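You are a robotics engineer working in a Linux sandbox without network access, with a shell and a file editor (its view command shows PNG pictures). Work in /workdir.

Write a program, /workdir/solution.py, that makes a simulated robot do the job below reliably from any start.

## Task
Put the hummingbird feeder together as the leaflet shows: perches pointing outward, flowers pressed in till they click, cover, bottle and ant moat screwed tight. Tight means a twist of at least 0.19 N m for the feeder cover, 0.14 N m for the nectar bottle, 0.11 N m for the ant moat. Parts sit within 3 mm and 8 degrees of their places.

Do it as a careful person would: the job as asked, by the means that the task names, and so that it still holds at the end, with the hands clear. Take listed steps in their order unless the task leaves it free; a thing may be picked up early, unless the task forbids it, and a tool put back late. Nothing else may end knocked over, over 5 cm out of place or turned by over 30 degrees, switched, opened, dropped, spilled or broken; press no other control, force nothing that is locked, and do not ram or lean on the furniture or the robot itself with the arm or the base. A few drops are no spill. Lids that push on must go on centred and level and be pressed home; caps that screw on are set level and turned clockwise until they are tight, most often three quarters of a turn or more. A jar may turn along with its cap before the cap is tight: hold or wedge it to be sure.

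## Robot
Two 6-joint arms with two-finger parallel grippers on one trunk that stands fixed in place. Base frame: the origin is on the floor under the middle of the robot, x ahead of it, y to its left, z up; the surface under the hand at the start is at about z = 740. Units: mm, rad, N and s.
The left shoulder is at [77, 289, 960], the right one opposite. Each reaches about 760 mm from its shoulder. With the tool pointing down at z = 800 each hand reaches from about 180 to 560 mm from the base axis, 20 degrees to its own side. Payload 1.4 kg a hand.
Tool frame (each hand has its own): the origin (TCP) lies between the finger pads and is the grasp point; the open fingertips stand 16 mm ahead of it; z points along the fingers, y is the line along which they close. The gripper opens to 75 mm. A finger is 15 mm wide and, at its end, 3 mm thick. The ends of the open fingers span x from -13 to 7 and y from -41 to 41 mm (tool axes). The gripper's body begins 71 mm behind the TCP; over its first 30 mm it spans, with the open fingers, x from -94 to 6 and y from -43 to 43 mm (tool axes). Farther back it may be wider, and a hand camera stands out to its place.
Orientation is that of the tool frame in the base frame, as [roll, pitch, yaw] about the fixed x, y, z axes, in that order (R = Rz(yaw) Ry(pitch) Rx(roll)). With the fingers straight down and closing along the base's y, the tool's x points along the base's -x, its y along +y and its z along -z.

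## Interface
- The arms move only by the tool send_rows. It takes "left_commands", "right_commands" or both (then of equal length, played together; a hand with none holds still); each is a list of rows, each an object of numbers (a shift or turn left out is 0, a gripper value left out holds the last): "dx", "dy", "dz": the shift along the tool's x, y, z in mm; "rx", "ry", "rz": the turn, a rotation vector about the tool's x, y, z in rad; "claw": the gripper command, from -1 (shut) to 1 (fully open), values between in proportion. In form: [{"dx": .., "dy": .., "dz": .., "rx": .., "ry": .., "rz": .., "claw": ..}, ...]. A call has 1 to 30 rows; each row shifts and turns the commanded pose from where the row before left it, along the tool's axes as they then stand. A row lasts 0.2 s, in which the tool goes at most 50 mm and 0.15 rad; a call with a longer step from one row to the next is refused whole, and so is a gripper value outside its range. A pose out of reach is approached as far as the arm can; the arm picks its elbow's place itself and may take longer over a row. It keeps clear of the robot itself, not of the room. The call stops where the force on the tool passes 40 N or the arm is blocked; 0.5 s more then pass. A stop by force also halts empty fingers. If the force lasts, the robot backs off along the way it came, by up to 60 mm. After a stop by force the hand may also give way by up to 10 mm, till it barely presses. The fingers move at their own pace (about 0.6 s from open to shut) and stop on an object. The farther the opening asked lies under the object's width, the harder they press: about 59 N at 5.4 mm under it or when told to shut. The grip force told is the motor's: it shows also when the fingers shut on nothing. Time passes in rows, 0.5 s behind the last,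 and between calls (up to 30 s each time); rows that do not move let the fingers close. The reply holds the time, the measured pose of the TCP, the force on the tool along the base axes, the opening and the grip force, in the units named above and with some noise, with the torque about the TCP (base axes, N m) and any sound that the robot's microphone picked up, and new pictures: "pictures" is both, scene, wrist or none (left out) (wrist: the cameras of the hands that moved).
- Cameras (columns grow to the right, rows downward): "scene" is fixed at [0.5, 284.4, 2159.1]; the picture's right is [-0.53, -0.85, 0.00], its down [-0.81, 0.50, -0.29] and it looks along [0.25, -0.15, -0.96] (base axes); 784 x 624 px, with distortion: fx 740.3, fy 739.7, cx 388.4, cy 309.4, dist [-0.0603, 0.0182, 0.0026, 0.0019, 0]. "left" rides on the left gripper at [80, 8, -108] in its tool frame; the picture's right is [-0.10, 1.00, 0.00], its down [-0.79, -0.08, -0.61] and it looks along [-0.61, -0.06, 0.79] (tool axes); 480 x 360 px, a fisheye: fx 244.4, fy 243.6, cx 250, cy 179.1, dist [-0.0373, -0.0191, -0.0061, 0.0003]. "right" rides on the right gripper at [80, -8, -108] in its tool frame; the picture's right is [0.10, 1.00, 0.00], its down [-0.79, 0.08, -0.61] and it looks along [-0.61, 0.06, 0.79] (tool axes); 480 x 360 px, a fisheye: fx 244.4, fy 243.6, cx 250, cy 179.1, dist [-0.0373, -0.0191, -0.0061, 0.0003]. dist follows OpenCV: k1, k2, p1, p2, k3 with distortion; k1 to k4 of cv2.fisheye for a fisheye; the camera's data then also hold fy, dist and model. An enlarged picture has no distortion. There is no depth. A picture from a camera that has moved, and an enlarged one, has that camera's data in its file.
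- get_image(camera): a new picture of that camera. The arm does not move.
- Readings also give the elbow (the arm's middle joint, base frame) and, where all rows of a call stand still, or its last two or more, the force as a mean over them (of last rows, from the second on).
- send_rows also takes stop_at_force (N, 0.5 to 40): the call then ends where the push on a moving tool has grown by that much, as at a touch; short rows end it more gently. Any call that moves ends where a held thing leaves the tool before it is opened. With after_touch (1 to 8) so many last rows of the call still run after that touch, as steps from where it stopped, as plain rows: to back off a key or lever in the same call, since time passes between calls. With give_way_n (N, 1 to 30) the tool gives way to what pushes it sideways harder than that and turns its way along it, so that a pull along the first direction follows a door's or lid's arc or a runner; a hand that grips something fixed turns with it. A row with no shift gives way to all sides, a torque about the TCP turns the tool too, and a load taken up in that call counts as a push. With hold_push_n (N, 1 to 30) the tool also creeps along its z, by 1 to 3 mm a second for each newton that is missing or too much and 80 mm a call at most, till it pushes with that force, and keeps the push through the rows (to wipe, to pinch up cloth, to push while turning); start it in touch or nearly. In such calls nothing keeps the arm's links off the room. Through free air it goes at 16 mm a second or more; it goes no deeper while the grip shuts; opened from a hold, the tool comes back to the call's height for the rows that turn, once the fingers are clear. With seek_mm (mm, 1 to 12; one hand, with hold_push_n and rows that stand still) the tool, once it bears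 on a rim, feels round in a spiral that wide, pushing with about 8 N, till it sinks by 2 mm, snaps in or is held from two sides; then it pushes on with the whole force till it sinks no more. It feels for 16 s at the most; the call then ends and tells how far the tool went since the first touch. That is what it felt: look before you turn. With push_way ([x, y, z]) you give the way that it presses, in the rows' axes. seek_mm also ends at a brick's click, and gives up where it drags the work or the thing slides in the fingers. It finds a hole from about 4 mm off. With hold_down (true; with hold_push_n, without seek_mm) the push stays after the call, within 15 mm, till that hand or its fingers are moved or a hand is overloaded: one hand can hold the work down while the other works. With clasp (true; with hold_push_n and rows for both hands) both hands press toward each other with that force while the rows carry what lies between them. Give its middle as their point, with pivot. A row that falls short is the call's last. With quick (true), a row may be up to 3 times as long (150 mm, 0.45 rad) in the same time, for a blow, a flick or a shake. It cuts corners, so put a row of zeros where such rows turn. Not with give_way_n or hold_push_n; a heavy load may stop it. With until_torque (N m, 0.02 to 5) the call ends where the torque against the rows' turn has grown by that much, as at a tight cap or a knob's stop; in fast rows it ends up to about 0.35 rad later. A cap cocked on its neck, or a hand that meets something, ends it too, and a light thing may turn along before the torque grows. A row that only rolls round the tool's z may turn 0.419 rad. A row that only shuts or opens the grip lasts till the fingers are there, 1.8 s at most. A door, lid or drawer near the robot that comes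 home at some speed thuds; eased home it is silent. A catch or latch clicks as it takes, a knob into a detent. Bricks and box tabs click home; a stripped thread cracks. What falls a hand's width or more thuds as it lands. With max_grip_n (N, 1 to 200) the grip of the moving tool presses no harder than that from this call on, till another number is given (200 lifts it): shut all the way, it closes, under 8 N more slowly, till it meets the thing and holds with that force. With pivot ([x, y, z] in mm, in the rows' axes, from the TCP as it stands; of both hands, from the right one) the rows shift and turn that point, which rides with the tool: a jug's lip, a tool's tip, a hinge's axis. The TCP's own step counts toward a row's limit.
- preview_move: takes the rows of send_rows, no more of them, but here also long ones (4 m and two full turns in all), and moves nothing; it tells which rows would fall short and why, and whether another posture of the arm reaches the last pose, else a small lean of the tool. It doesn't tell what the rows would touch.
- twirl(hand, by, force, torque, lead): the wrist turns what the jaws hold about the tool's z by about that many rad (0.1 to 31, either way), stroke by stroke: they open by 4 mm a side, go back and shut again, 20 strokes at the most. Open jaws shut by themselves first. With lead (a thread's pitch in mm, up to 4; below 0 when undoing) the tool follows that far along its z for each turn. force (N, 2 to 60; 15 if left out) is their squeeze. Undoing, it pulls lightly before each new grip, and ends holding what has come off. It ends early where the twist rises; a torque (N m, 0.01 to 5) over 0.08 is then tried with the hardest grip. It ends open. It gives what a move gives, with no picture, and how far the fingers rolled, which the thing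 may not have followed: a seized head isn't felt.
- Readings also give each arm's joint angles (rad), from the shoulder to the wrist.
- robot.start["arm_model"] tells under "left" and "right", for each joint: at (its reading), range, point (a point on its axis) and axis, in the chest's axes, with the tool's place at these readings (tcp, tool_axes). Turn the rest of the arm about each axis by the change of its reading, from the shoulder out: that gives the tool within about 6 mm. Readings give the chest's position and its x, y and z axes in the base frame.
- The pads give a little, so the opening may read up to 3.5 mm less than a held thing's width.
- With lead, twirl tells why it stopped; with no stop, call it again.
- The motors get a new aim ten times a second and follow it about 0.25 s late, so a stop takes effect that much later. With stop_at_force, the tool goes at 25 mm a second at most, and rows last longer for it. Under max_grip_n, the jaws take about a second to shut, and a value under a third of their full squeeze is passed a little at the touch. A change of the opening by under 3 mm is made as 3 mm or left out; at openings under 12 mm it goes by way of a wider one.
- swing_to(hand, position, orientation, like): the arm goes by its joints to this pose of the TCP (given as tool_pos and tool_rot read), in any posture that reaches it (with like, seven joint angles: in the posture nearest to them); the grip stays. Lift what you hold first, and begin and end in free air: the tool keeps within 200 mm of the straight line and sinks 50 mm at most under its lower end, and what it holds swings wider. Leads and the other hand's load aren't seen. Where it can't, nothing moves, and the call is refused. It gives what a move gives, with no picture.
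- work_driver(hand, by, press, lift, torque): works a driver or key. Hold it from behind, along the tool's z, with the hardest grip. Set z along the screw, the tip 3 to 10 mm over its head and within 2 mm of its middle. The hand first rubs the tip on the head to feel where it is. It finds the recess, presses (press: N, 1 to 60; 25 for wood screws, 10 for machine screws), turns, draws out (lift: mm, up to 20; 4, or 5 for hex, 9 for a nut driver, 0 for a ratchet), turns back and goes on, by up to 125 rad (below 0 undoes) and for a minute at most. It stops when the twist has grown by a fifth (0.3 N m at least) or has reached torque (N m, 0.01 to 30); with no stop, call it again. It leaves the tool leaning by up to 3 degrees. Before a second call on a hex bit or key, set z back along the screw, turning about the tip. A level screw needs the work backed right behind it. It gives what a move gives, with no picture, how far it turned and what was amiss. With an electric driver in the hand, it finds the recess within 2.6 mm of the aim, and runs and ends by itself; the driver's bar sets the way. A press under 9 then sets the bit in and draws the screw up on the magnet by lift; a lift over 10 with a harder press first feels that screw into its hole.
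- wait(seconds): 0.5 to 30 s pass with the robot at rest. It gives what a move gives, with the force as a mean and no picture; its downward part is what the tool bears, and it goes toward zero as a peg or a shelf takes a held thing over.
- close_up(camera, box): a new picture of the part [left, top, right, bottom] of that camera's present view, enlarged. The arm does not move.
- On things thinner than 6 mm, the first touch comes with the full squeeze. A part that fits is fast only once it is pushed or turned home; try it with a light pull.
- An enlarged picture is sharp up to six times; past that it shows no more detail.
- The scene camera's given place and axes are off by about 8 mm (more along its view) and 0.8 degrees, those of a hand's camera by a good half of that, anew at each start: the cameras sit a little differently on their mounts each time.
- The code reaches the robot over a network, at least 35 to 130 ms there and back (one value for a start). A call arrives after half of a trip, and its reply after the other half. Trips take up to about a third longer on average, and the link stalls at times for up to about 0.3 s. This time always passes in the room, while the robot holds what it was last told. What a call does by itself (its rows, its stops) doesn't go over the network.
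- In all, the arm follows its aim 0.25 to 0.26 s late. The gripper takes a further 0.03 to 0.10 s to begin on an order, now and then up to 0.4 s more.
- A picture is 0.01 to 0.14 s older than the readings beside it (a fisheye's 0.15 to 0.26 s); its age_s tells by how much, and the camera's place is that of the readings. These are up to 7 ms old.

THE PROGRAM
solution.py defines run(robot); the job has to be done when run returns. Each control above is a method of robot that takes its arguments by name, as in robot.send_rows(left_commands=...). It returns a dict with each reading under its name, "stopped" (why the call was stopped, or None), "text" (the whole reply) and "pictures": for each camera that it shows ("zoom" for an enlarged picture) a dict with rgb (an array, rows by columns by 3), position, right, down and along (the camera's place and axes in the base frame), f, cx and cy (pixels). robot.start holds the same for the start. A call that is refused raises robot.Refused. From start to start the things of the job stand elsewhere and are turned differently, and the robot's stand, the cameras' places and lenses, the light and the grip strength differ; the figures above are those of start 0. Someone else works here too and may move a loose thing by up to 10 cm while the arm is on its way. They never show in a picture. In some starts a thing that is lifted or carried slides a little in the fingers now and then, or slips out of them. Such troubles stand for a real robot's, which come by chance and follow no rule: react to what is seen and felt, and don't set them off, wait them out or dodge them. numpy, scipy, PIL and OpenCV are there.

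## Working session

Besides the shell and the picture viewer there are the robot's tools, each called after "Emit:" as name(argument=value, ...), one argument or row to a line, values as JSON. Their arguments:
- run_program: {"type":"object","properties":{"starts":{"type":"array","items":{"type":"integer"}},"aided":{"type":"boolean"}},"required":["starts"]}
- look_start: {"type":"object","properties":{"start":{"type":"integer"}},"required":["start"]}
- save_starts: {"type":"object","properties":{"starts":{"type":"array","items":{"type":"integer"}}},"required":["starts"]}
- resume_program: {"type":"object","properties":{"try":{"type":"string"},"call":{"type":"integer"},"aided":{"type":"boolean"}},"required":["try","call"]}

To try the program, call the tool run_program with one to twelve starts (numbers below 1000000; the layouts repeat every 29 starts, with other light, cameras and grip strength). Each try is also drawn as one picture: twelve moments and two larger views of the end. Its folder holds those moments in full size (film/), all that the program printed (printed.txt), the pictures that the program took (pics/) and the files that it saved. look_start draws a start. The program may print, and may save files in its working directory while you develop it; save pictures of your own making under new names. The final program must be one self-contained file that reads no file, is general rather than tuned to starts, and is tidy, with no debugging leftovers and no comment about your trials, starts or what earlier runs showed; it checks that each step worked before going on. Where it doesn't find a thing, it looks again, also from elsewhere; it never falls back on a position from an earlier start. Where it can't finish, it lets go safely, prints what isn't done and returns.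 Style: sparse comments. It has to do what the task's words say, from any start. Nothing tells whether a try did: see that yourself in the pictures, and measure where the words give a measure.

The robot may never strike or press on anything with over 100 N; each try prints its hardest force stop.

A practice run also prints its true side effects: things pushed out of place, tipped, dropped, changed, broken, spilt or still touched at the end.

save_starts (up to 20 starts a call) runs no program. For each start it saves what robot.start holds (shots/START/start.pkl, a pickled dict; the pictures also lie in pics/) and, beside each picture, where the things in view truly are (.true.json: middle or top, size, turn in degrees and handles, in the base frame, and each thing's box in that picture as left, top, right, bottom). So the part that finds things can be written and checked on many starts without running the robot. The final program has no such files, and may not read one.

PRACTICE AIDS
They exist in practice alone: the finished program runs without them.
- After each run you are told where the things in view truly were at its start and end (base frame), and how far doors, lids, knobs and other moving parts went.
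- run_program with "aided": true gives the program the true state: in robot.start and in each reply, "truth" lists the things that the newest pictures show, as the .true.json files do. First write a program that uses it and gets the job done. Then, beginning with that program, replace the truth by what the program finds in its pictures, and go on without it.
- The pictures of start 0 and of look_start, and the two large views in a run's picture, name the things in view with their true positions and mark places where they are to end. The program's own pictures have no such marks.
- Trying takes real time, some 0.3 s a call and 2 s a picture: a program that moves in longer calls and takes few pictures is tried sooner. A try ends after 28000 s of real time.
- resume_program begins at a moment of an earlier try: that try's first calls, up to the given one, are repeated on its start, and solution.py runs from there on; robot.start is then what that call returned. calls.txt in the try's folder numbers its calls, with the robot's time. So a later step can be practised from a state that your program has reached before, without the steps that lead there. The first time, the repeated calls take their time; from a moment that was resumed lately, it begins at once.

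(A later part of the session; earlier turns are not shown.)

```bash
cd /workdir/dev; cat src/h_job.py
```

```text
# ---------------------------------------------------------------- handling

SQUEEZE = {BASIN: [200], COVER: [200], PERCH: [200], FLOWER: [6, 200], BOTTLE: [30], MOAT: [30]}
TILES = np.array([(x, y, TABLE + 8) for x in (310, 470, 630) for y in range(-550, 551, 220)], float)


class Handler:
    """Finds things, picks them up and puts them down."""

    def __init__(self, robot):
        self.robot, self.room = robot, Room(robot)
        self.planner, self.strayed, self.troubled = Planner(self.room), [], set()

    def missing(self):
        return [thing for thing in self.room.things if not thing.known]

    def park(self, *arms):
        for arm in arms:
            if gap(arm.pose(), self.room.home(arm))[0] > 20:
                self.room.travel(arm, self.room.home(arm))

    def view(self, arm, points, distances, rate, *without, **options):
        """Takes the camera to a free viewpoint that has little in its way and rates low by its joint angles and offset."""
        room, place = self.room, points.mean(0)
        floor = TABLE + (70 if not self.missing() else 110 if room.bottle in room.known() else 260 if room.bottle.known else 210)
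        poses = room.viewpoints(arm, place, distances, floor, **options)
        costs = rate(arm.solve(poses)[0], (poses @ arm.camera.local)[:, :3, 3] - place)
        costs += 200 * room.hidden(arm, poses, points, *without) + 1000 * self.planner.failed(arm, poses)
        obstacles, load = room.obstacles(arm), arm.load and (arm.load.shape, arm.load.local)
        free = (pose for pose in poses[np.argsort(costs)[:np.isfinite(costs).sum()]]
                if room.clearance(arm, pose, arm.opening, obstacles, load, 50) > 40)
        for pose in itertools.islice(free, 8):
            with contextlib.suppress(NoWay):
                self.planner.tried = arm, pose
                room.travel(arm, pose)
                return True

    def views(self, count, arm, points, distances, *without, **options):
        """Yields at near and steep viewpoints that show points from different sides."""
        sides = []

        def rate(angles, offsets):
            likeness = np.max([unit(offsets) @ side for side in sides] + [np.full(len(offsets), 0.4)], 0)
            ease = 0.2 * norm(angles[:, 3:]) + 0.2 * norm(offsets) - 100 * unit(offsets)[:, 2]
            return np.where(likeness < 0.95, ease + 250 * likeness, np.inf)

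        while len(sides) < count and self.view(arm, points, distances, rate, *without, **options):
            sides.append(unit(arm.camera.pose()[:3, 3] - points.mean(0)))
            yield

    def survey(self):
        room = self.room
        blind = [arm for arm in room.arms if not room.find_fingers(arm)]
        self.park(*room.arms)
        room.scan(self.missing())
        for arm in room.arms:
            self.calibrate(arm, arm in blind)
            self.park(arm)
        self.search(self.missing())
        room.footprints = [thing.corners() for thing in room.known()]

    def calibrate(self, arm, blind):
        """Looks at the large things from postures that differ most, which shows the arm's errors."""
        room, postures = self.room, [arm.solve(arm.pose())[0]]
        blind = blind and not room.find_fingers(arm)
        marks = sorted((thing for thing in room.known() if thing.shape in FLAT[:3]),
                       key=lambda thing: norm(thing.middle() - arm.shoulder[:3, 3]))
        for mark in [*marks[:2], room.basin, *marks[:2]]:
            if mark.known and self.view(arm, mark.middle()[None], (240, 310, 380),
                                        lambda angles, _: -np.min([norm(angles - posture) for posture in postures], 0), mark):
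                postures.append(arm.solve(arm.pose())[0])
                blind = blind and not room.find_fingers(arm)
                if room.look(arm, mark) is False:
                    self.lose(mark)
                if self.missing():
                    room.discover(room.snap(arm.camera), self.missing(), limit=1)

    def lose(self, thing):
        if self.room.holder(thing):
            self.room.holder(thing).load = None
        thing.hang(None, thing.pose(), np.eye(6))
        thing.known = thing.fitted = False
        self.strayed.append(thing)

    def search(self, things, lenience=0.0):
        """Looks for lost things with the hands' cameras where they are, from above, and then from place to place."""
        room, tiles, visited = self.room, list(TILES), []

        def lost():
            return [thing for thing in things if not thing.known]

        def visit(place, count, distances):
            arm = room.arms[int(place[1] < 0)]
            self.park(room.other(arm))
            for _ in self.views(count, arm, place + box((-8, 8), (-8, 8), [0]), distances):
                room.discover(room.snap(arm.camera), lost() if lenience else self.missing(), lenience)
                if not lost():
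                    return

        room.hints = []
        for arm in room.arms:
            if lost() and gap(arm.pose(), room.home(arm))[0] > 20:
                room.discover(room.snap(arm.camera), lost())
        if lost():
            self.park(*room.arms)
            room.scan(self.missing())
        while lost() and tiles:
            shapes, last = [thing.shape for thing in lost()], lost()[0].middle()
            hints = [place for shape, place in room.hints if shape in shapes] + [last] * bool(last[2] > 500)
            hints = [place for place in hints if all(norm(place - spot) > 45 for spot in visited)]
            if hints and len(visited) < 6:
                visited.append(min(hints, key=lambda place: norm(place - last)))
                visit(visited[-1], 2, (220, 280))
            else:
                tiles.sort(key=lambda place: norm(place - last))
                visit(tiles.pop(0), 1, (260, 330))
                if len(tiles) % 6 == 0:
                    room.discover(room.snap(room.scene), lost())

    def sight(self, arm, thing, *focus):
        seen = self.room.look(arm, thing, *focus)
        if seen is False and (thing is not arm.load or not arm.holds()):
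            self.lose(thing)
            raise Setback(f'the {thing.shape.name} is not where it was')
        return seen

    def nearest_arm(self, place):
        """The arm nearest to a place, with the other out of its way."""
        arm = min(self.room.arms, key=lambda arm: norm(arm.shoulder[:3, 3] - place))
        self.park(self.room.other(arm))
        return arm

    def examine(self, thing):
        arm = self.nearest_arm(thing.middle())
        for _ in self.views(2, arm, thing.middle()[None], (190, 240, 300), thing):
            self.sight(arm, thing)
            self.room.look_around(arm, thing)

    def close_on(self, arm, thing, grip):
        arm.hold = grip
        for force in SQUEEZE[thing.shape]:
            arm.grip(0, force)
            print('   gripped', self.robot.n, thing.shape.name, arm.opening, grip.width, round(grip.cost, 1), arm.reply[arm.side + '_wrist_force'])  # DEV
            if grip.kind == 'rough':
                grip.width = max(arm.opening, 8)
            if not arm.holds():
                raise Setback(f'the grip on the {thing.shape.name} failed')

    def grasp(self, arm, thing, grip, tool):
        """Closes a hand on a thing, unless it turns out to lie otherwise than was planned for."""
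        room, planned, root = self.room, thing.pose(), self.room.root(thing)
        hold = inverse(planned) @ tool

        def aim():
            self.sight(arm, root)
            return renewed()

        def renewed():
            pose = thing.shape.nearest(thing.pose(), planned) @ hold
            floor = max(TABLE, thing.corners()[:, 2].min())
            return shift(z=max(0, floor + 1 - moved(pose, gripper(grip.opening).hull)[:, 2].min())) @ pose

        def as_planned():
            return alike(planned, thing.shape.nearest(thing.pose(), planned))

        def spare(pose):
            return room.clearance(arm, pose, grip.opening, room.obstacles(arm, thing))

        self.park(room.other(arm))
        self.planner.tried, least = (arm, tool), min(spare(tool), 1.5) - 1.3
        room.travel(arm, tool @ shift(z=-50), grip.opening)
        for back in (22, 0):
            goal = aim()
            if back and root is thing:
                room.look_around(arm, thing)
                goal = renewed()
            if not as_planned() or spare(goal) < least or arm.solve(goal)[1] < 1:
                print('   replan', self.robot.n, as_planned(), spare(goal), least)  # DEV
                return False
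            miss = arm.approach(goal @ shift(z=-back), goal @ shift(z=-back - 12), 0.9, 1 if back else 4,
                                aim if thing.shape is FLOWER and not back else None)
        if not as_planned():
            return False
        if miss > (3 if thing.shape in HANDLES else 5):
            raise Setback(f'the hand did not get to the {thing.shape.name}')
        print('   aimed', self.robot.n, untwist(inverse(arm.pose()) @ thing.shape.nearest(thing.pose(), planned) @ hold))  # DEV
        self.close_on(arm, thing, grip)
        aside = untwist(inverse(arm.pose()) @ thing.shape.nearest(thing.pose(), planned) @ hold)[1]
        root.local = shift(*(-aside * arm.pose()[:3, 1])) @ root.local
        return True

    def way_out(self, thing):
        """Shifts that lift a thing; if it lies under another, they draw it out first."""
        room = self.room
        points = np.vstack([moved(other.pose(), other.shape.surface) for other in room.known(thing)])
        points = points[points[:, 2] > thing.corners()[:, 2].min() + 2]

        def spare(way):
            near = moved(inverse(way @ thing.pose()), points)
            return min(piece.distance(near, 3) for piece in thing.shape.pieces)

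        least = min(spare(np.eye(4)), 2) - 1
        for reach, heading in [(0, 0), *itertools.product((15, 30, 45), range(0, 360, 30))]:
            x, y, _ = moved(turn(Z, heading), (reach, 0, 0))
            ways = [shift(x / 2, y / 2, 3), *(shift(x, y, z) for z in (3, 10, 17, 25))]
            if all(spare(way) > least for way in ways):
                return ways if reach else [shift(z=12), shift(z=25)]
        return [shift(z=12), shift(z=25)]

    def pick(self, arm, thing, grip, tool):
        if self.grasp(arm, thing, grip, tool):
            thing.hang(arm.hand, thing.pose(), variance(1.5, 1.5, 1.5, 4, 4, 4))
            arm.load = thing
            ways = self.way_out(thing)
            print('   way out', ways[-1][:3, 3]) if len(ways) > 2 else 0  # DEV
            arm.go(np.repeat(ways @ arm.pose(), 1 + (len(ways) > 2), 0))
            self.sight(arm, thing)

    def release(self, arm, parent=None, slack=1.0):
        thing = arm.load
        arm.grip(arm.hold.opening)
        thing.hang(parent, thing.pose(), variance(*[slack] * 3, *[2 * slack] * 3))
        arm.load = None

    def set_down(self, arm, tool):
        room, thing = self.room, arm.load
        self.planner.tried = arm, tool
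        room.travel(arm, shift(z=20) @ tool)
        held = thing.local
        self.sight(arm, thing)
        if gap(held, thing.local)[1] > 14:
            return
        tips = moved(tool, gripper(arm.hold.opening).hull) - (0, 0, 2.5)
        tool = shift(z=TABLE - np.vstack([moved(tool @ thing.local, thing.shape.corners), tips])[:, 2].min()) @ tool
        arm.approach(shift(z=4) @ tool, shift(z=16) @ tool, 1.5, 2)
        arm.line(shift(z=-1.5) @ tool, 3.0)
        self.release(arm, slack=3.0)
        if thing.shape in FLAT:
            room.lay(thing, thing.pose(), 4, 4)
        arm.line(arm.pose() @ shift(z=-45))
        self.sight(arm, thing)

    def fetch(self, thing, goals):
        """Gets a thing into a hand that can take it to one of the goals: that arm, and its tool's pose there."""
        if thing in self.troubled and not self.room.holder(thing):
            thing.failures += 1
            self.examine(thing)
        self.troubled.add(thing)
        for _ in range(12):
            moves = self.planner.plan(thing, goals or self.planner.rests(thing))
            arm, grip, take, leave, there = moves[0]
            print(' plan', self.robot.n, thing.shape.name, [(m[0].side, m[1].kind, round(180 - tilt(m[2])), round(180 - tilt(m[3])), m[3][:3, 3].round()) for m in moves])  # DEV
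            if arm.load is not thing:
                self.pick(arm, thing, grip, take)
            elif not there:
                self.set_down(arm, leave)
            else:
                self.troubled.discard(thing)
                return arm, leave
        raise Setback(f'the {thing.shape.name} could not be taken the right way round')

    def carry(self, thing, goals=None):
        """Sets a thing down at one of the goals, or else on any free spot."""
        for _ in range(3):
            self.set_down(*self.fetch(thing, goals))
            if not self.room.holder(thing):
                return
        raise Setback(f'the {thing.shape.name} keeps turning in the hand')

    def empty_hands(self, keep=None):
        for arm in self.room.arms:
            if arm.load not in (None, keep):
                self.carry(arm.load)

    def back_off(self):
        """After a setback: notes what has slipped out, lets go of what is not carried and draws the hands back."""
        self.planner.shun()
        for arm in self.room.arms:
            if arm.load and not arm.holds():
                self.lose(arm.load)
            if not arm.load and arm.hold and arm.opening < arm.hold.opening - 5:
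                arm.grip(arm.hold.opening)
            if gap(arm.pose(), self.room.home(arm))[0] > 20:
                ways = [shift(z=30) @ arm.pose()] * bool(arm.load) + [arm.pose() @ shift(z=-back) for back in (40, 20)]
                arm.line(next((way for way in ways if arm.solve(way)[1] > 0), arm.pose()))

    def attempt(self, step, *arguments, tries=8):
        for _ in range(tries):
            try:
                return step(*arguments)
            except (Setback, self.robot.Refused, np.linalg.LinAlgError, cv2.error) as error:
                trouble = error
                print('Setback:', trouble)
                print('SETBACK', self.robot.n, trouble)  # DEV
                self.back_off()
        raise Unfinished(trouble)

    def give_up(self):
        """Puts down what the hands hold and draws them back."""
            self.attempt(self.empty_hands, tries=3)
        for arm in self.room.arms:
                if arm.load:
                    arm.line(shift(z=TABLE - arm.load.corners()[:, 2].min()) @ arm.pose(), 5.0, stop_at_force=10)
                    self.release(arm)
                self.back_off()
                self.attempt(self.park, arm, tries=3)
```

```bash
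cd /workdir/dev; cat src/g_plan.py; cat rec.py; cat build.py
```

```text
# ---------------------------------------------------------------- planning

class Grip:
    """A way to hold a shape: tool poses in its frame, one for each turn of it that makes no difference."""

    def __init__(self, poses, width, opening, cost, kind):
        self.poses, self.width, self.opening, self.cost, self.kind = poses, width, opening, cost, kind


def grip_margin(shape, hold, width):
    """By how much the hand may be off before its pads miss the gripped faces or land on wider parts."""
    points = moved(inverse(hold), shape.surface)
    depth, wider = pad_depth(points), abs(points[:, 1]) > width / 2 + 1.3
    if min(piece.distance(points, 5) for piece in gripper(width + 2.5).pieces) < 0.3:
        return -np.inf
    near = ~wider & (depth > -3)
    bites = [depth[near & (out > out[near].max() - 0.4)].max() for out in (points[:, 1], -points[:, 1])]
    return min(min(bites) - 1, -depth[wider & (abs(points[:, 1]) < width / 2 + 10)].max(initial=-9))


def make_grips(shape, spins, *families):
    """Families give kind, frames whose y is the closing line, width, opening, pitches, depths and cost.

    Of the depths, the surest is kept, and the shallowest that will do: it leaves most room at the fingertips.
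    """
    grips = []
    for kind, bases, width, opening, pitches, depths, cost in families:
        for base, pitch in itertools.product(bases, pitches):
            options = []
            for rank, depth in enumerate(depths):
                holds = [base @ turn(Y, 180 - pitch) @ shift(x=aside, z=-depth) for aside in (1.5, -0.5, 3.5)]
                risks = [1.6 * max(2.4 - grip_margin(shape, hold, width), 0) ** 2 + 0.1 * i for i, hold in enumerate(holds)]
                if min(risks) < 5:
                    options.append(Grip(spins @ holds[np.argmin(risks)], width, opening, cost + 0.12 * rank + min(risks), kind))
            grips += dict.fromkeys(sorted(options, key=lambda grip: grip.cost)[:1] + options[-1:])
    return grips


def all_grips():
    round_spins, both = turn(Z, np.arange(0, 360, 20)), turn(Z, np.array([0, 180]))
    circle = range(-180, 180, 10)
    return {
        BASIN: make_grips(BASIN, BASIN.symmetries,
                          ('main', shift(77, 0, 9) @ both, 19.5, 40, range(-30, 51, 10), (10, 13), 0)),
        COVER: make_grips(COVER, round_spins, ('main', [shift(z=22)], 36.8, 56, range(-30, 51, 10), (9, 12), 0)),
        PERCH: make_grips(PERCH, np.eye(4)[None],
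                          ('main', shift(2.5, 0, 7) @ both, 15.6, 31, circle, (11, 13.5), 0),
                          ('rod', [shift(23, 0, 7.88) @ turn(X, roll) @ end for roll in range(0, 360, 15) for end in both],
                           5.3, 19, (-15, 0, 20, 40), (11,), 1.5),
                          ('ends', shift(2.5, 0, 7.88) @ both @ turn(Z, 90), 18.6, 34, (-70, -55, -40, -28, 28, 40, 55, 70), (20.8,), 3.0),
                          ('peg', shift(0, 0, 0.8) @ turn(X, np.array([-90, 90])), 25, 40, circle, (11,), 2.0)),
        FLOWER: make_grips(FLOWER, round_spins,
                           ('main', [shift(z=8.3)], 13.6, 29, circle, np.arange(10, 17.0), 0),
                           ('petals', [shift(z=1.2)], 26.5, 42, circle, (8, 10, 12), 1.2)),
        BOTTLE: make_grips(BOTTLE, round_spins,
                           ('main', [shift(z=95)], 55.4, 75, range(-150, 151, 10), (3,), 0),
                           ('main', [shift(z=72), shift(z=120)], 55.4, 75, range(-150, 151, 10), (3,), 0.4),
                           ('neck', [shift(z=11)], 26, 46, range(-150, 151, 10), (8,), 3.0)),
        MOAT: make_grips(MOAT, round_spins, ('main', [shift(z=24.5)], 44.2, 64, circle, (6, 10), 0)),
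    }


# Poses in which a part may be set down between two grips, with their cost.
RESTS = {BASIN: [(way, 0) for way in turns([0], 0, (0, 24, 48))], COVER: [(np.eye(4), 0)],
         PERCH: [(way, 0) for way in turns([PERCH_REST], 30)],
         FLOWER: [(np.eye(4), 0.3)] + [(way, 0) for way in turns([46, 124], 30)]
         + [(way, 1.0) for way in turns([60, 110], 30)],
         BOTTLE: [(way, 0) for way in turns([90], 20)],
         MOAT: [(np.eye(4), 0)] + [(way, 0) for way in turns([90], 30)] + [(way, 1.0) for way in turns([12], 30)]}
HANDLES = {PERCH: (2.5, 0, 7), FLOWER: (0, 0, 5.5), MOAT: (0, 0, 23)}
REGRIP = 5.0


def feeder_radius(thing):
    """How far from the feeder's axis a loose thing has to lie; the cover goes on before the perches."""
    return 95.0 if thing.shape is COVER else 122.0


class Planner:
    def __init__(self, room):
        self.room, self.grips, self.reserved = room, all_grips(), None
        self.tried, self.shunned = None, []

    def shun(self):
        """Steers later plans away from the tool pose that was tried last."""
        self.shunned += [self.tried] * bool(self.tried)
        self.tried = None

    def failed(self, arm, poses):
        """How often an arm had a setback at poses much like these."""
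        return sum(((poses[..., :3, :3] * tool[:3, :3]).sum((-1, -2)) > 2.8) & (norm(poses[..., :3, 3] - tool[:3, 3]) < 25)
                   for other, tool in self.shunned if other is arm)

    def free_places(self, *without):
        """Grid points over the part of the table that things have stood on, with the free radius at each."""
        axes, low, high = self.room.ground()
        grid = np.stack(np.meshgrid(*(np.arange(a, b, 10) for a, b in zip(low, high))), -1).reshape(-1, 2)
        inside = np.minimum(grid - low, high - grid).min(1)
        points = np.vstack([moved(thing.pose(), thing.shape.surface) for thing in self.room.known(*without)])
        return grid @ axes, cKDTree(points[:, :2]).query(grid @ axes)[0], inside

    def way(self, place):
        """Where the feeder's axis passes on its way to a place: once it has parts, it is slid there."""
        basin = self.room.basin
        return np.linspace(basin.pose()[:2, 3], place, 7)[1 if self.room.parts(basin) else -1:]

    def spots(self, thing):
        places, free, inside = self.free_places(thing)
        size = norm(thing.shape.corners[:, :2] if thing.shape in FLAT else thing.shape.corners - thing.shape.centre).max()
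        if self.reserved is not None:
            free = np.minimum(free, norm(places - self.way(self.reserved)[:, None]).min(0) - feeder_radius(thing))
        lack = np.maximum(np.maximum(size + 12 - free, (min(size, 45) - inside) / 4), 0)
        reach = [norm(places - arm.shoulder[:2, 3]) for arm in self.room.arms]
        base = 3 * np.clip(size + 55 - free, 0, None) + 0.1 * norm(places - thing.middle()[:2]) + np.where(lack < 7, 60 * lack, np.inf)
        wishes = [np.maximum(*reach), norm(places - thing.middle()[:2])]
        wishes += [abs(radius - best) for radius in reach for best in (400, 470)]
        chosen = []
        for wish in wishes:
            cost = base + wish + sum(500 * (norm(places - spot) < 45) for spot in chosen)
            if np.isfinite(cost.min()):
                chosen.append(places[cost.argmin()])
        return chosen

    def rests(self, thing):
        """Poses to set a thing down in, with their costs. A small one may also stay turned as it is."""
        ways, arm = [(way, TABLE, cost) for way, cost in RESTS[thing.shape]], self.room.holder(thing)
        if thing.shape in HANDLES:
            drop = thing.corners()[:, 2].min() - moved(arm.pose(), gripper(arm.hold.opening).hull)[:, 2].min() if arm else -9
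            ways += [(turn(Z, yaw) @ thing.pose(), TABLE + np.clip(drop + 3, 0, 12), 4.0 if arm else 1.0) for yaw in range(0, 360, 30)]
        return [(thing.shape.resting(way, spot, floor), cost) for spot in self.spots(thing) for way, floor, cost in ways]

    def strain(self, arm, poses, opening, floor=TABLE):
        """How awkward tool poses are for an arm's joints, and a guess at their crowding from the surface below."""
        spare = arm.solve(poses)[1]
        lowest = (poses[..., 2, :3] @ gripper(opening).hull.T).min(-1) + poses[..., 2, 3] - floor
        lean = 180 - tilt(poses)
        cost = 9 / np.maximum(spare, 3) + (lean / 50) ** 2 + 2.5 * self.failed(arm, poses)
        return np.where((spare > 3) & (lowest > 1.5), cost, np.inf), 4 / np.clip(lowest, 1.5, 3.2)

    @staticmethod
    def slant(shape, poses):
        """The cost of fitting: seen from above, a large part hides its seat; a leaning hand skids with a small one."""
        if shape in (BOTTLE, MOAT):
            return np.clip(12 * poses[..., 2, 0] - 1, 0, 4)
        view = np.degrees(np.arcsin(-poses[..., 2, :3] @ (-0.6, 0, 0.8)))
        return (np.clip(168 - tilt(poses), 0, None) / 10) ** 2 + (np.clip(48 - view, 0, None) / 11) ** 2

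    def crowding(self, arm, tool, opening, obstacles):
        """The cost of what stands near a grip and its approach."""
        if min(arm.solve(shift(z=25) @ tool)[1], arm.solve(tool @ shift(z=-45))[1]) < 1.5:
            return np.inf
        spare = np.inf
        for back in (0, 20, 45):
            spare = min(spare, self.room.clearance(arm, tool @ shift(z=-back), opening, obstacles))
            if spare < -0.5:
                return np.inf
        return 4.0 / spare if spare > 1 else 12 - 8 * spare

    def pinches(self, arm, thing):
        """Grips that take a part as it lies, however it may turn as the fingers close. They only serve to set it down."""
        handle, usual = moved(thing.pose(), HANDLES[thing.shape]), self.grips[thing.shape][0].poses
        heading = np.degrees(np.arctan2(*(handle - arm.shoulder[:3, 3])[1::-1]))
        yaw, lean, roll, aside, depth = np.random.default_rng(0).uniform((-55, 0, -118, -1, 9), (55, 62, 118, 4, 15), (20000, 5)).T
        tools = pointing_down(handle, heading + yaw, lean, roll)
        tools[..., 3] += aside[:, None] * tools[..., 0] - depth[:, None] * tools[..., 2]
        for hold in inverse(thing.pose()) @ tools[self.strain(arm, tools, 24)[0] < np.inf][:700]:
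            points = moved(inverse(hold), thing.shape.surface)
            points = points[pad_depth(points) > -1.5]
            first, second = (points[side > side.max() - 1].mean(0) for side in (points[:, 1], -points[:, 1]))
            width = np.ptp(points[:, 1])
            skew = norm((first - second)[::2]) / width
            if skew < 0.6 and pad_depth(np.array([first, second])).min() > 1.5:
                poses = usual @ inverse(usual[0]) @ hold @ shift(y=(first + second)[1] / 2)
                yield arm, Grip(poses, width, width + 10, 4 + 8 * skew + width / 6, 'rough')

    def drag(self, thing, way):
        """The best arm, grip and tool pose to shift a thing over the table."""
        options = []
        for arm, grip in itertools.product(self.room.arms, self.grips[thing.shape]):
            tools = thing.pose() @ grip.poses
            costs = self.strain(arm, np.array([tools, way @ tools]), grip.opening)[0].sum(0) + grip.cost
            options += [(cost, arm, grip, tool) for cost, tool in zip(costs, tools) if cost < np.inf]
        obstacles = {arm: self.room.obstacles(arm, thing, parked=True) for arm in self.room.arms}
        for _, arm, grip, tool in sorted(options, key=lambda option: option[0]):
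            if self.crowding(arm, tool, grip.opening, obstacles[arm]) < 2:
                return arm, grip, tool
        raise Setback(f'no way was found to shift the {thing.shape.name}')

    def plan(self, thing, goals):
        moves = self.cheapest(thing, goals)[1]
        if not moves:
            raise Setback(f'no way was found to take the {thing.shape.name} to its place')
        return moves

    def cheapest(self, thing, goals):
        """The cost and the chain of moves (arm, grip, tool pose to take it, tool pose to leave it, whether at a goal)."""
        holds = [(arm, grip) for arm in self.room.arms for grip in self.grips[thing.shape]]
        best = self.chain(thing, holds, [], goals)
        if best[0] > 2 * REGRIP + 2:
            best = min(best, self.chain(thing, holds, self.rests(thing), goals), key=lambda result: result[0])
        if best[0] > 2 * REGRIP + 12 and thing.shape in HANDLES and not thing.parent:
            holds += [hold for arm in self.room.arms for hold in self.pinches(arm, thing)]
            best = min(best, self.chain(thing, holds, self.rests(thing), goals), key=lambda result: result[0])
        return best

    def chain(self, thing, holds, rests, goals):
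        holder = self.room.holder(thing)
        if holder:
            used = holder.hold
            poses = used.poses @ inverse(used.poses[0]) @ inverse(thing.local)
            holds = holds + [(holder, Grip(poses, used.width, used.opening, used.cost, used.kind))]
        places = np.array([thing.pose()] + [pose for pose, _ in rests] + [pose for pose, _ in goals])
        tolls = np.array([0] + [cost for _, cost in rests + goals])
        first_goal = len(places) - len(goals)
        seats = norm(places[:, :2, 3] - self.room.basin.pose()[:2, 3]) < 80 * (thing is not self.room.basin)
        seats[:first_goal] = False
        floors = np.where(seats, np.minimum(places[:, 2, 3] - 1, TABLE + 35), TABLE)[:, None]
        costs, guesses = np.stack([self.strain(arm, places[:, None] @ grip.poses, grip.opening, floors) for arm, grip in holds], 2)
        costs += guesses + [[grip.cost / 2] for _, grip in holds]
        if thing.shape not in FLAT:
            costs[seats] += np.stack([self.slant(thing.shape, places[seats, None] @ grip.poses) for _, grip in holds], 1)
        costs[first_goal:, [grip.kind == 'rough' for _, grip in holds]] = np.inf
        if holder:
            costs[0] = np.inf
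            costs[0, -1] = 0
        obstacles = {arm: self.room.obstacles(arm, thing, parked=True) for arm in self.room.arms}
        checked, best = set(), costs.min(2)
        for _ in range(1500 if goals else 0):
            steps = self.shortest(best, tolls, first_goal, bool(holder))
            if steps is None:
                break
            total, steps = steps
            visits = [(place, hold, costs[place, hold].argmin()) for start, hold, end in steps for place in (start, end)]
            fresh = [visit for visit in visits[bool(holder):] if visit not in checked]
            if not fresh:
                tools = [places[place] @ holds[hold][1].poses[spin] for place, hold, spin in visits]
                return total, [(*holds[hold], tools[2 * i], tools[2 * i + 1], end >= first_goal)
                               for i, (_, hold, end) in enumerate(steps)]
            for place, hold, spin in fresh:
                arm, grip = holds[hold]
                checked.add((place, hold, spin))
                crowding = self.crowding(arm, places[place] @ grip.poses[spin], grip.opening, obstacles[arm])
                costs[place, hold, spin] += crowding - guesses[place, hold, spin]
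                best[place, hold] = costs[place, hold].min()
        return np.inf, None

    @staticmethod
    def shortest(costs, tolls, first_goal, held):
        """Cheapest run of (place, hold, place) from place 0 to a goal."""
        reached, layers, result = np.r_[0, np.full(len(costs) - 1, np.inf)], [], None
        for depth in range(4 if first_goal > 1 else 1):
            taking = reached[:first_goal, None] + costs[:first_goal]
            if held and depth:
                taking[:, -1] = np.inf
            leaving = taking.min(0) + costs
            reached = leaving.min(1) + tolls + REGRIP
            reached[0] = np.inf
            layers.append((taking.argmin(0), leaving.argmin(1)))
            end = first_goal + reached[first_goal:].argmin()
            if reached[end] < (result[0] if result else np.inf):
                result = reached[end], []
                for starts, holds in layers[::-1]:
                    result[1].insert(0, (starts[holds[end]], holds[end], end))
                    end = starts[holds[end]]
        return result
import pickle, time, numpy as np, cv2
class Capped(BaseException): pass
class Rec:
    cap=1200
    def __init__(s,robot): s.robot=robot; s.start=robot.start; s.Refused=robot.Refused; s.n=0; s.f=open('rec.pkl','wb'); s.put('start',{},robot.start); s.truth=None
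    def put(s,name,kw,r):
        r=dict(r)
        if 'pictures' in r and r['pictures']: r['pictures']={k:{**v,'rgb':cv2.imencode('.png',v['rgb'])[1]} for k,v in r['pictures'].items()}
        pickle.dump((name,kw,r),s.f); s.f.flush()
    def __getattr__(s,name):
        f=getattr(s.robot,name)
        def call(**kw):
            if s.n>s.cap: raise Capped()
            r=f(**kw); s.n+=1; s.put(name,kw,r)
            if r.get('truth'): s.truth=r['truth']
            return r
        return call
def load(path):
    out=[]; f=open(path,'rb')
    while True:
        try: n,kw,r=pickle.load(f)
        except EOFError: return out
        out.append((n,kw,r))
def dec(r):
    r=dict(r)
    if r.get('pictures'): r['pictures']={k:{**v,'rgb':cv2.imdecode(v['rgb'],-1)} for k,v in r['pictures'].items()}
    return r
class Replay:
    class Refused(Exception): pass
    def __init__(s,path): s.log=load(path); s.start=dec(s.log[0][2]); s.n=0; s.truth=None
    def __getattr__(s,name):
        def call(**kw):
            s.n+=1
            if s.n>=len(s.log) or s.log[s.n][0]!=name: raise EOFError(f'diverged at {s.n}: {name}')
            return dec(s.log[s.n][2])
        return call
def folder(run):
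    import os,glob
    d=f'/workdir/runs/{run}'
    return d if os.path.isdir(d) else sorted(glob.glob(d+'*'))[0]
import glob,sys
src='\n\n'.join(open(f).read() for f in sorted(glob.glob('/workdir/dev/src/*.py')))
open('/workdir/dev/lib.py','w').write(src)
final=''.join(l for l in src.splitlines(True) if not l.rstrip().endswith('# DEV'))
open('/workdir/dev/final.py','w').write(final)
if 'final' in sys.argv: open('/workdir/solution.py','w').write(final)
if 'stub' in sys.argv: open('/workdir/solution.py','w').write(open('/workdir/dev/stub.py').read())
```

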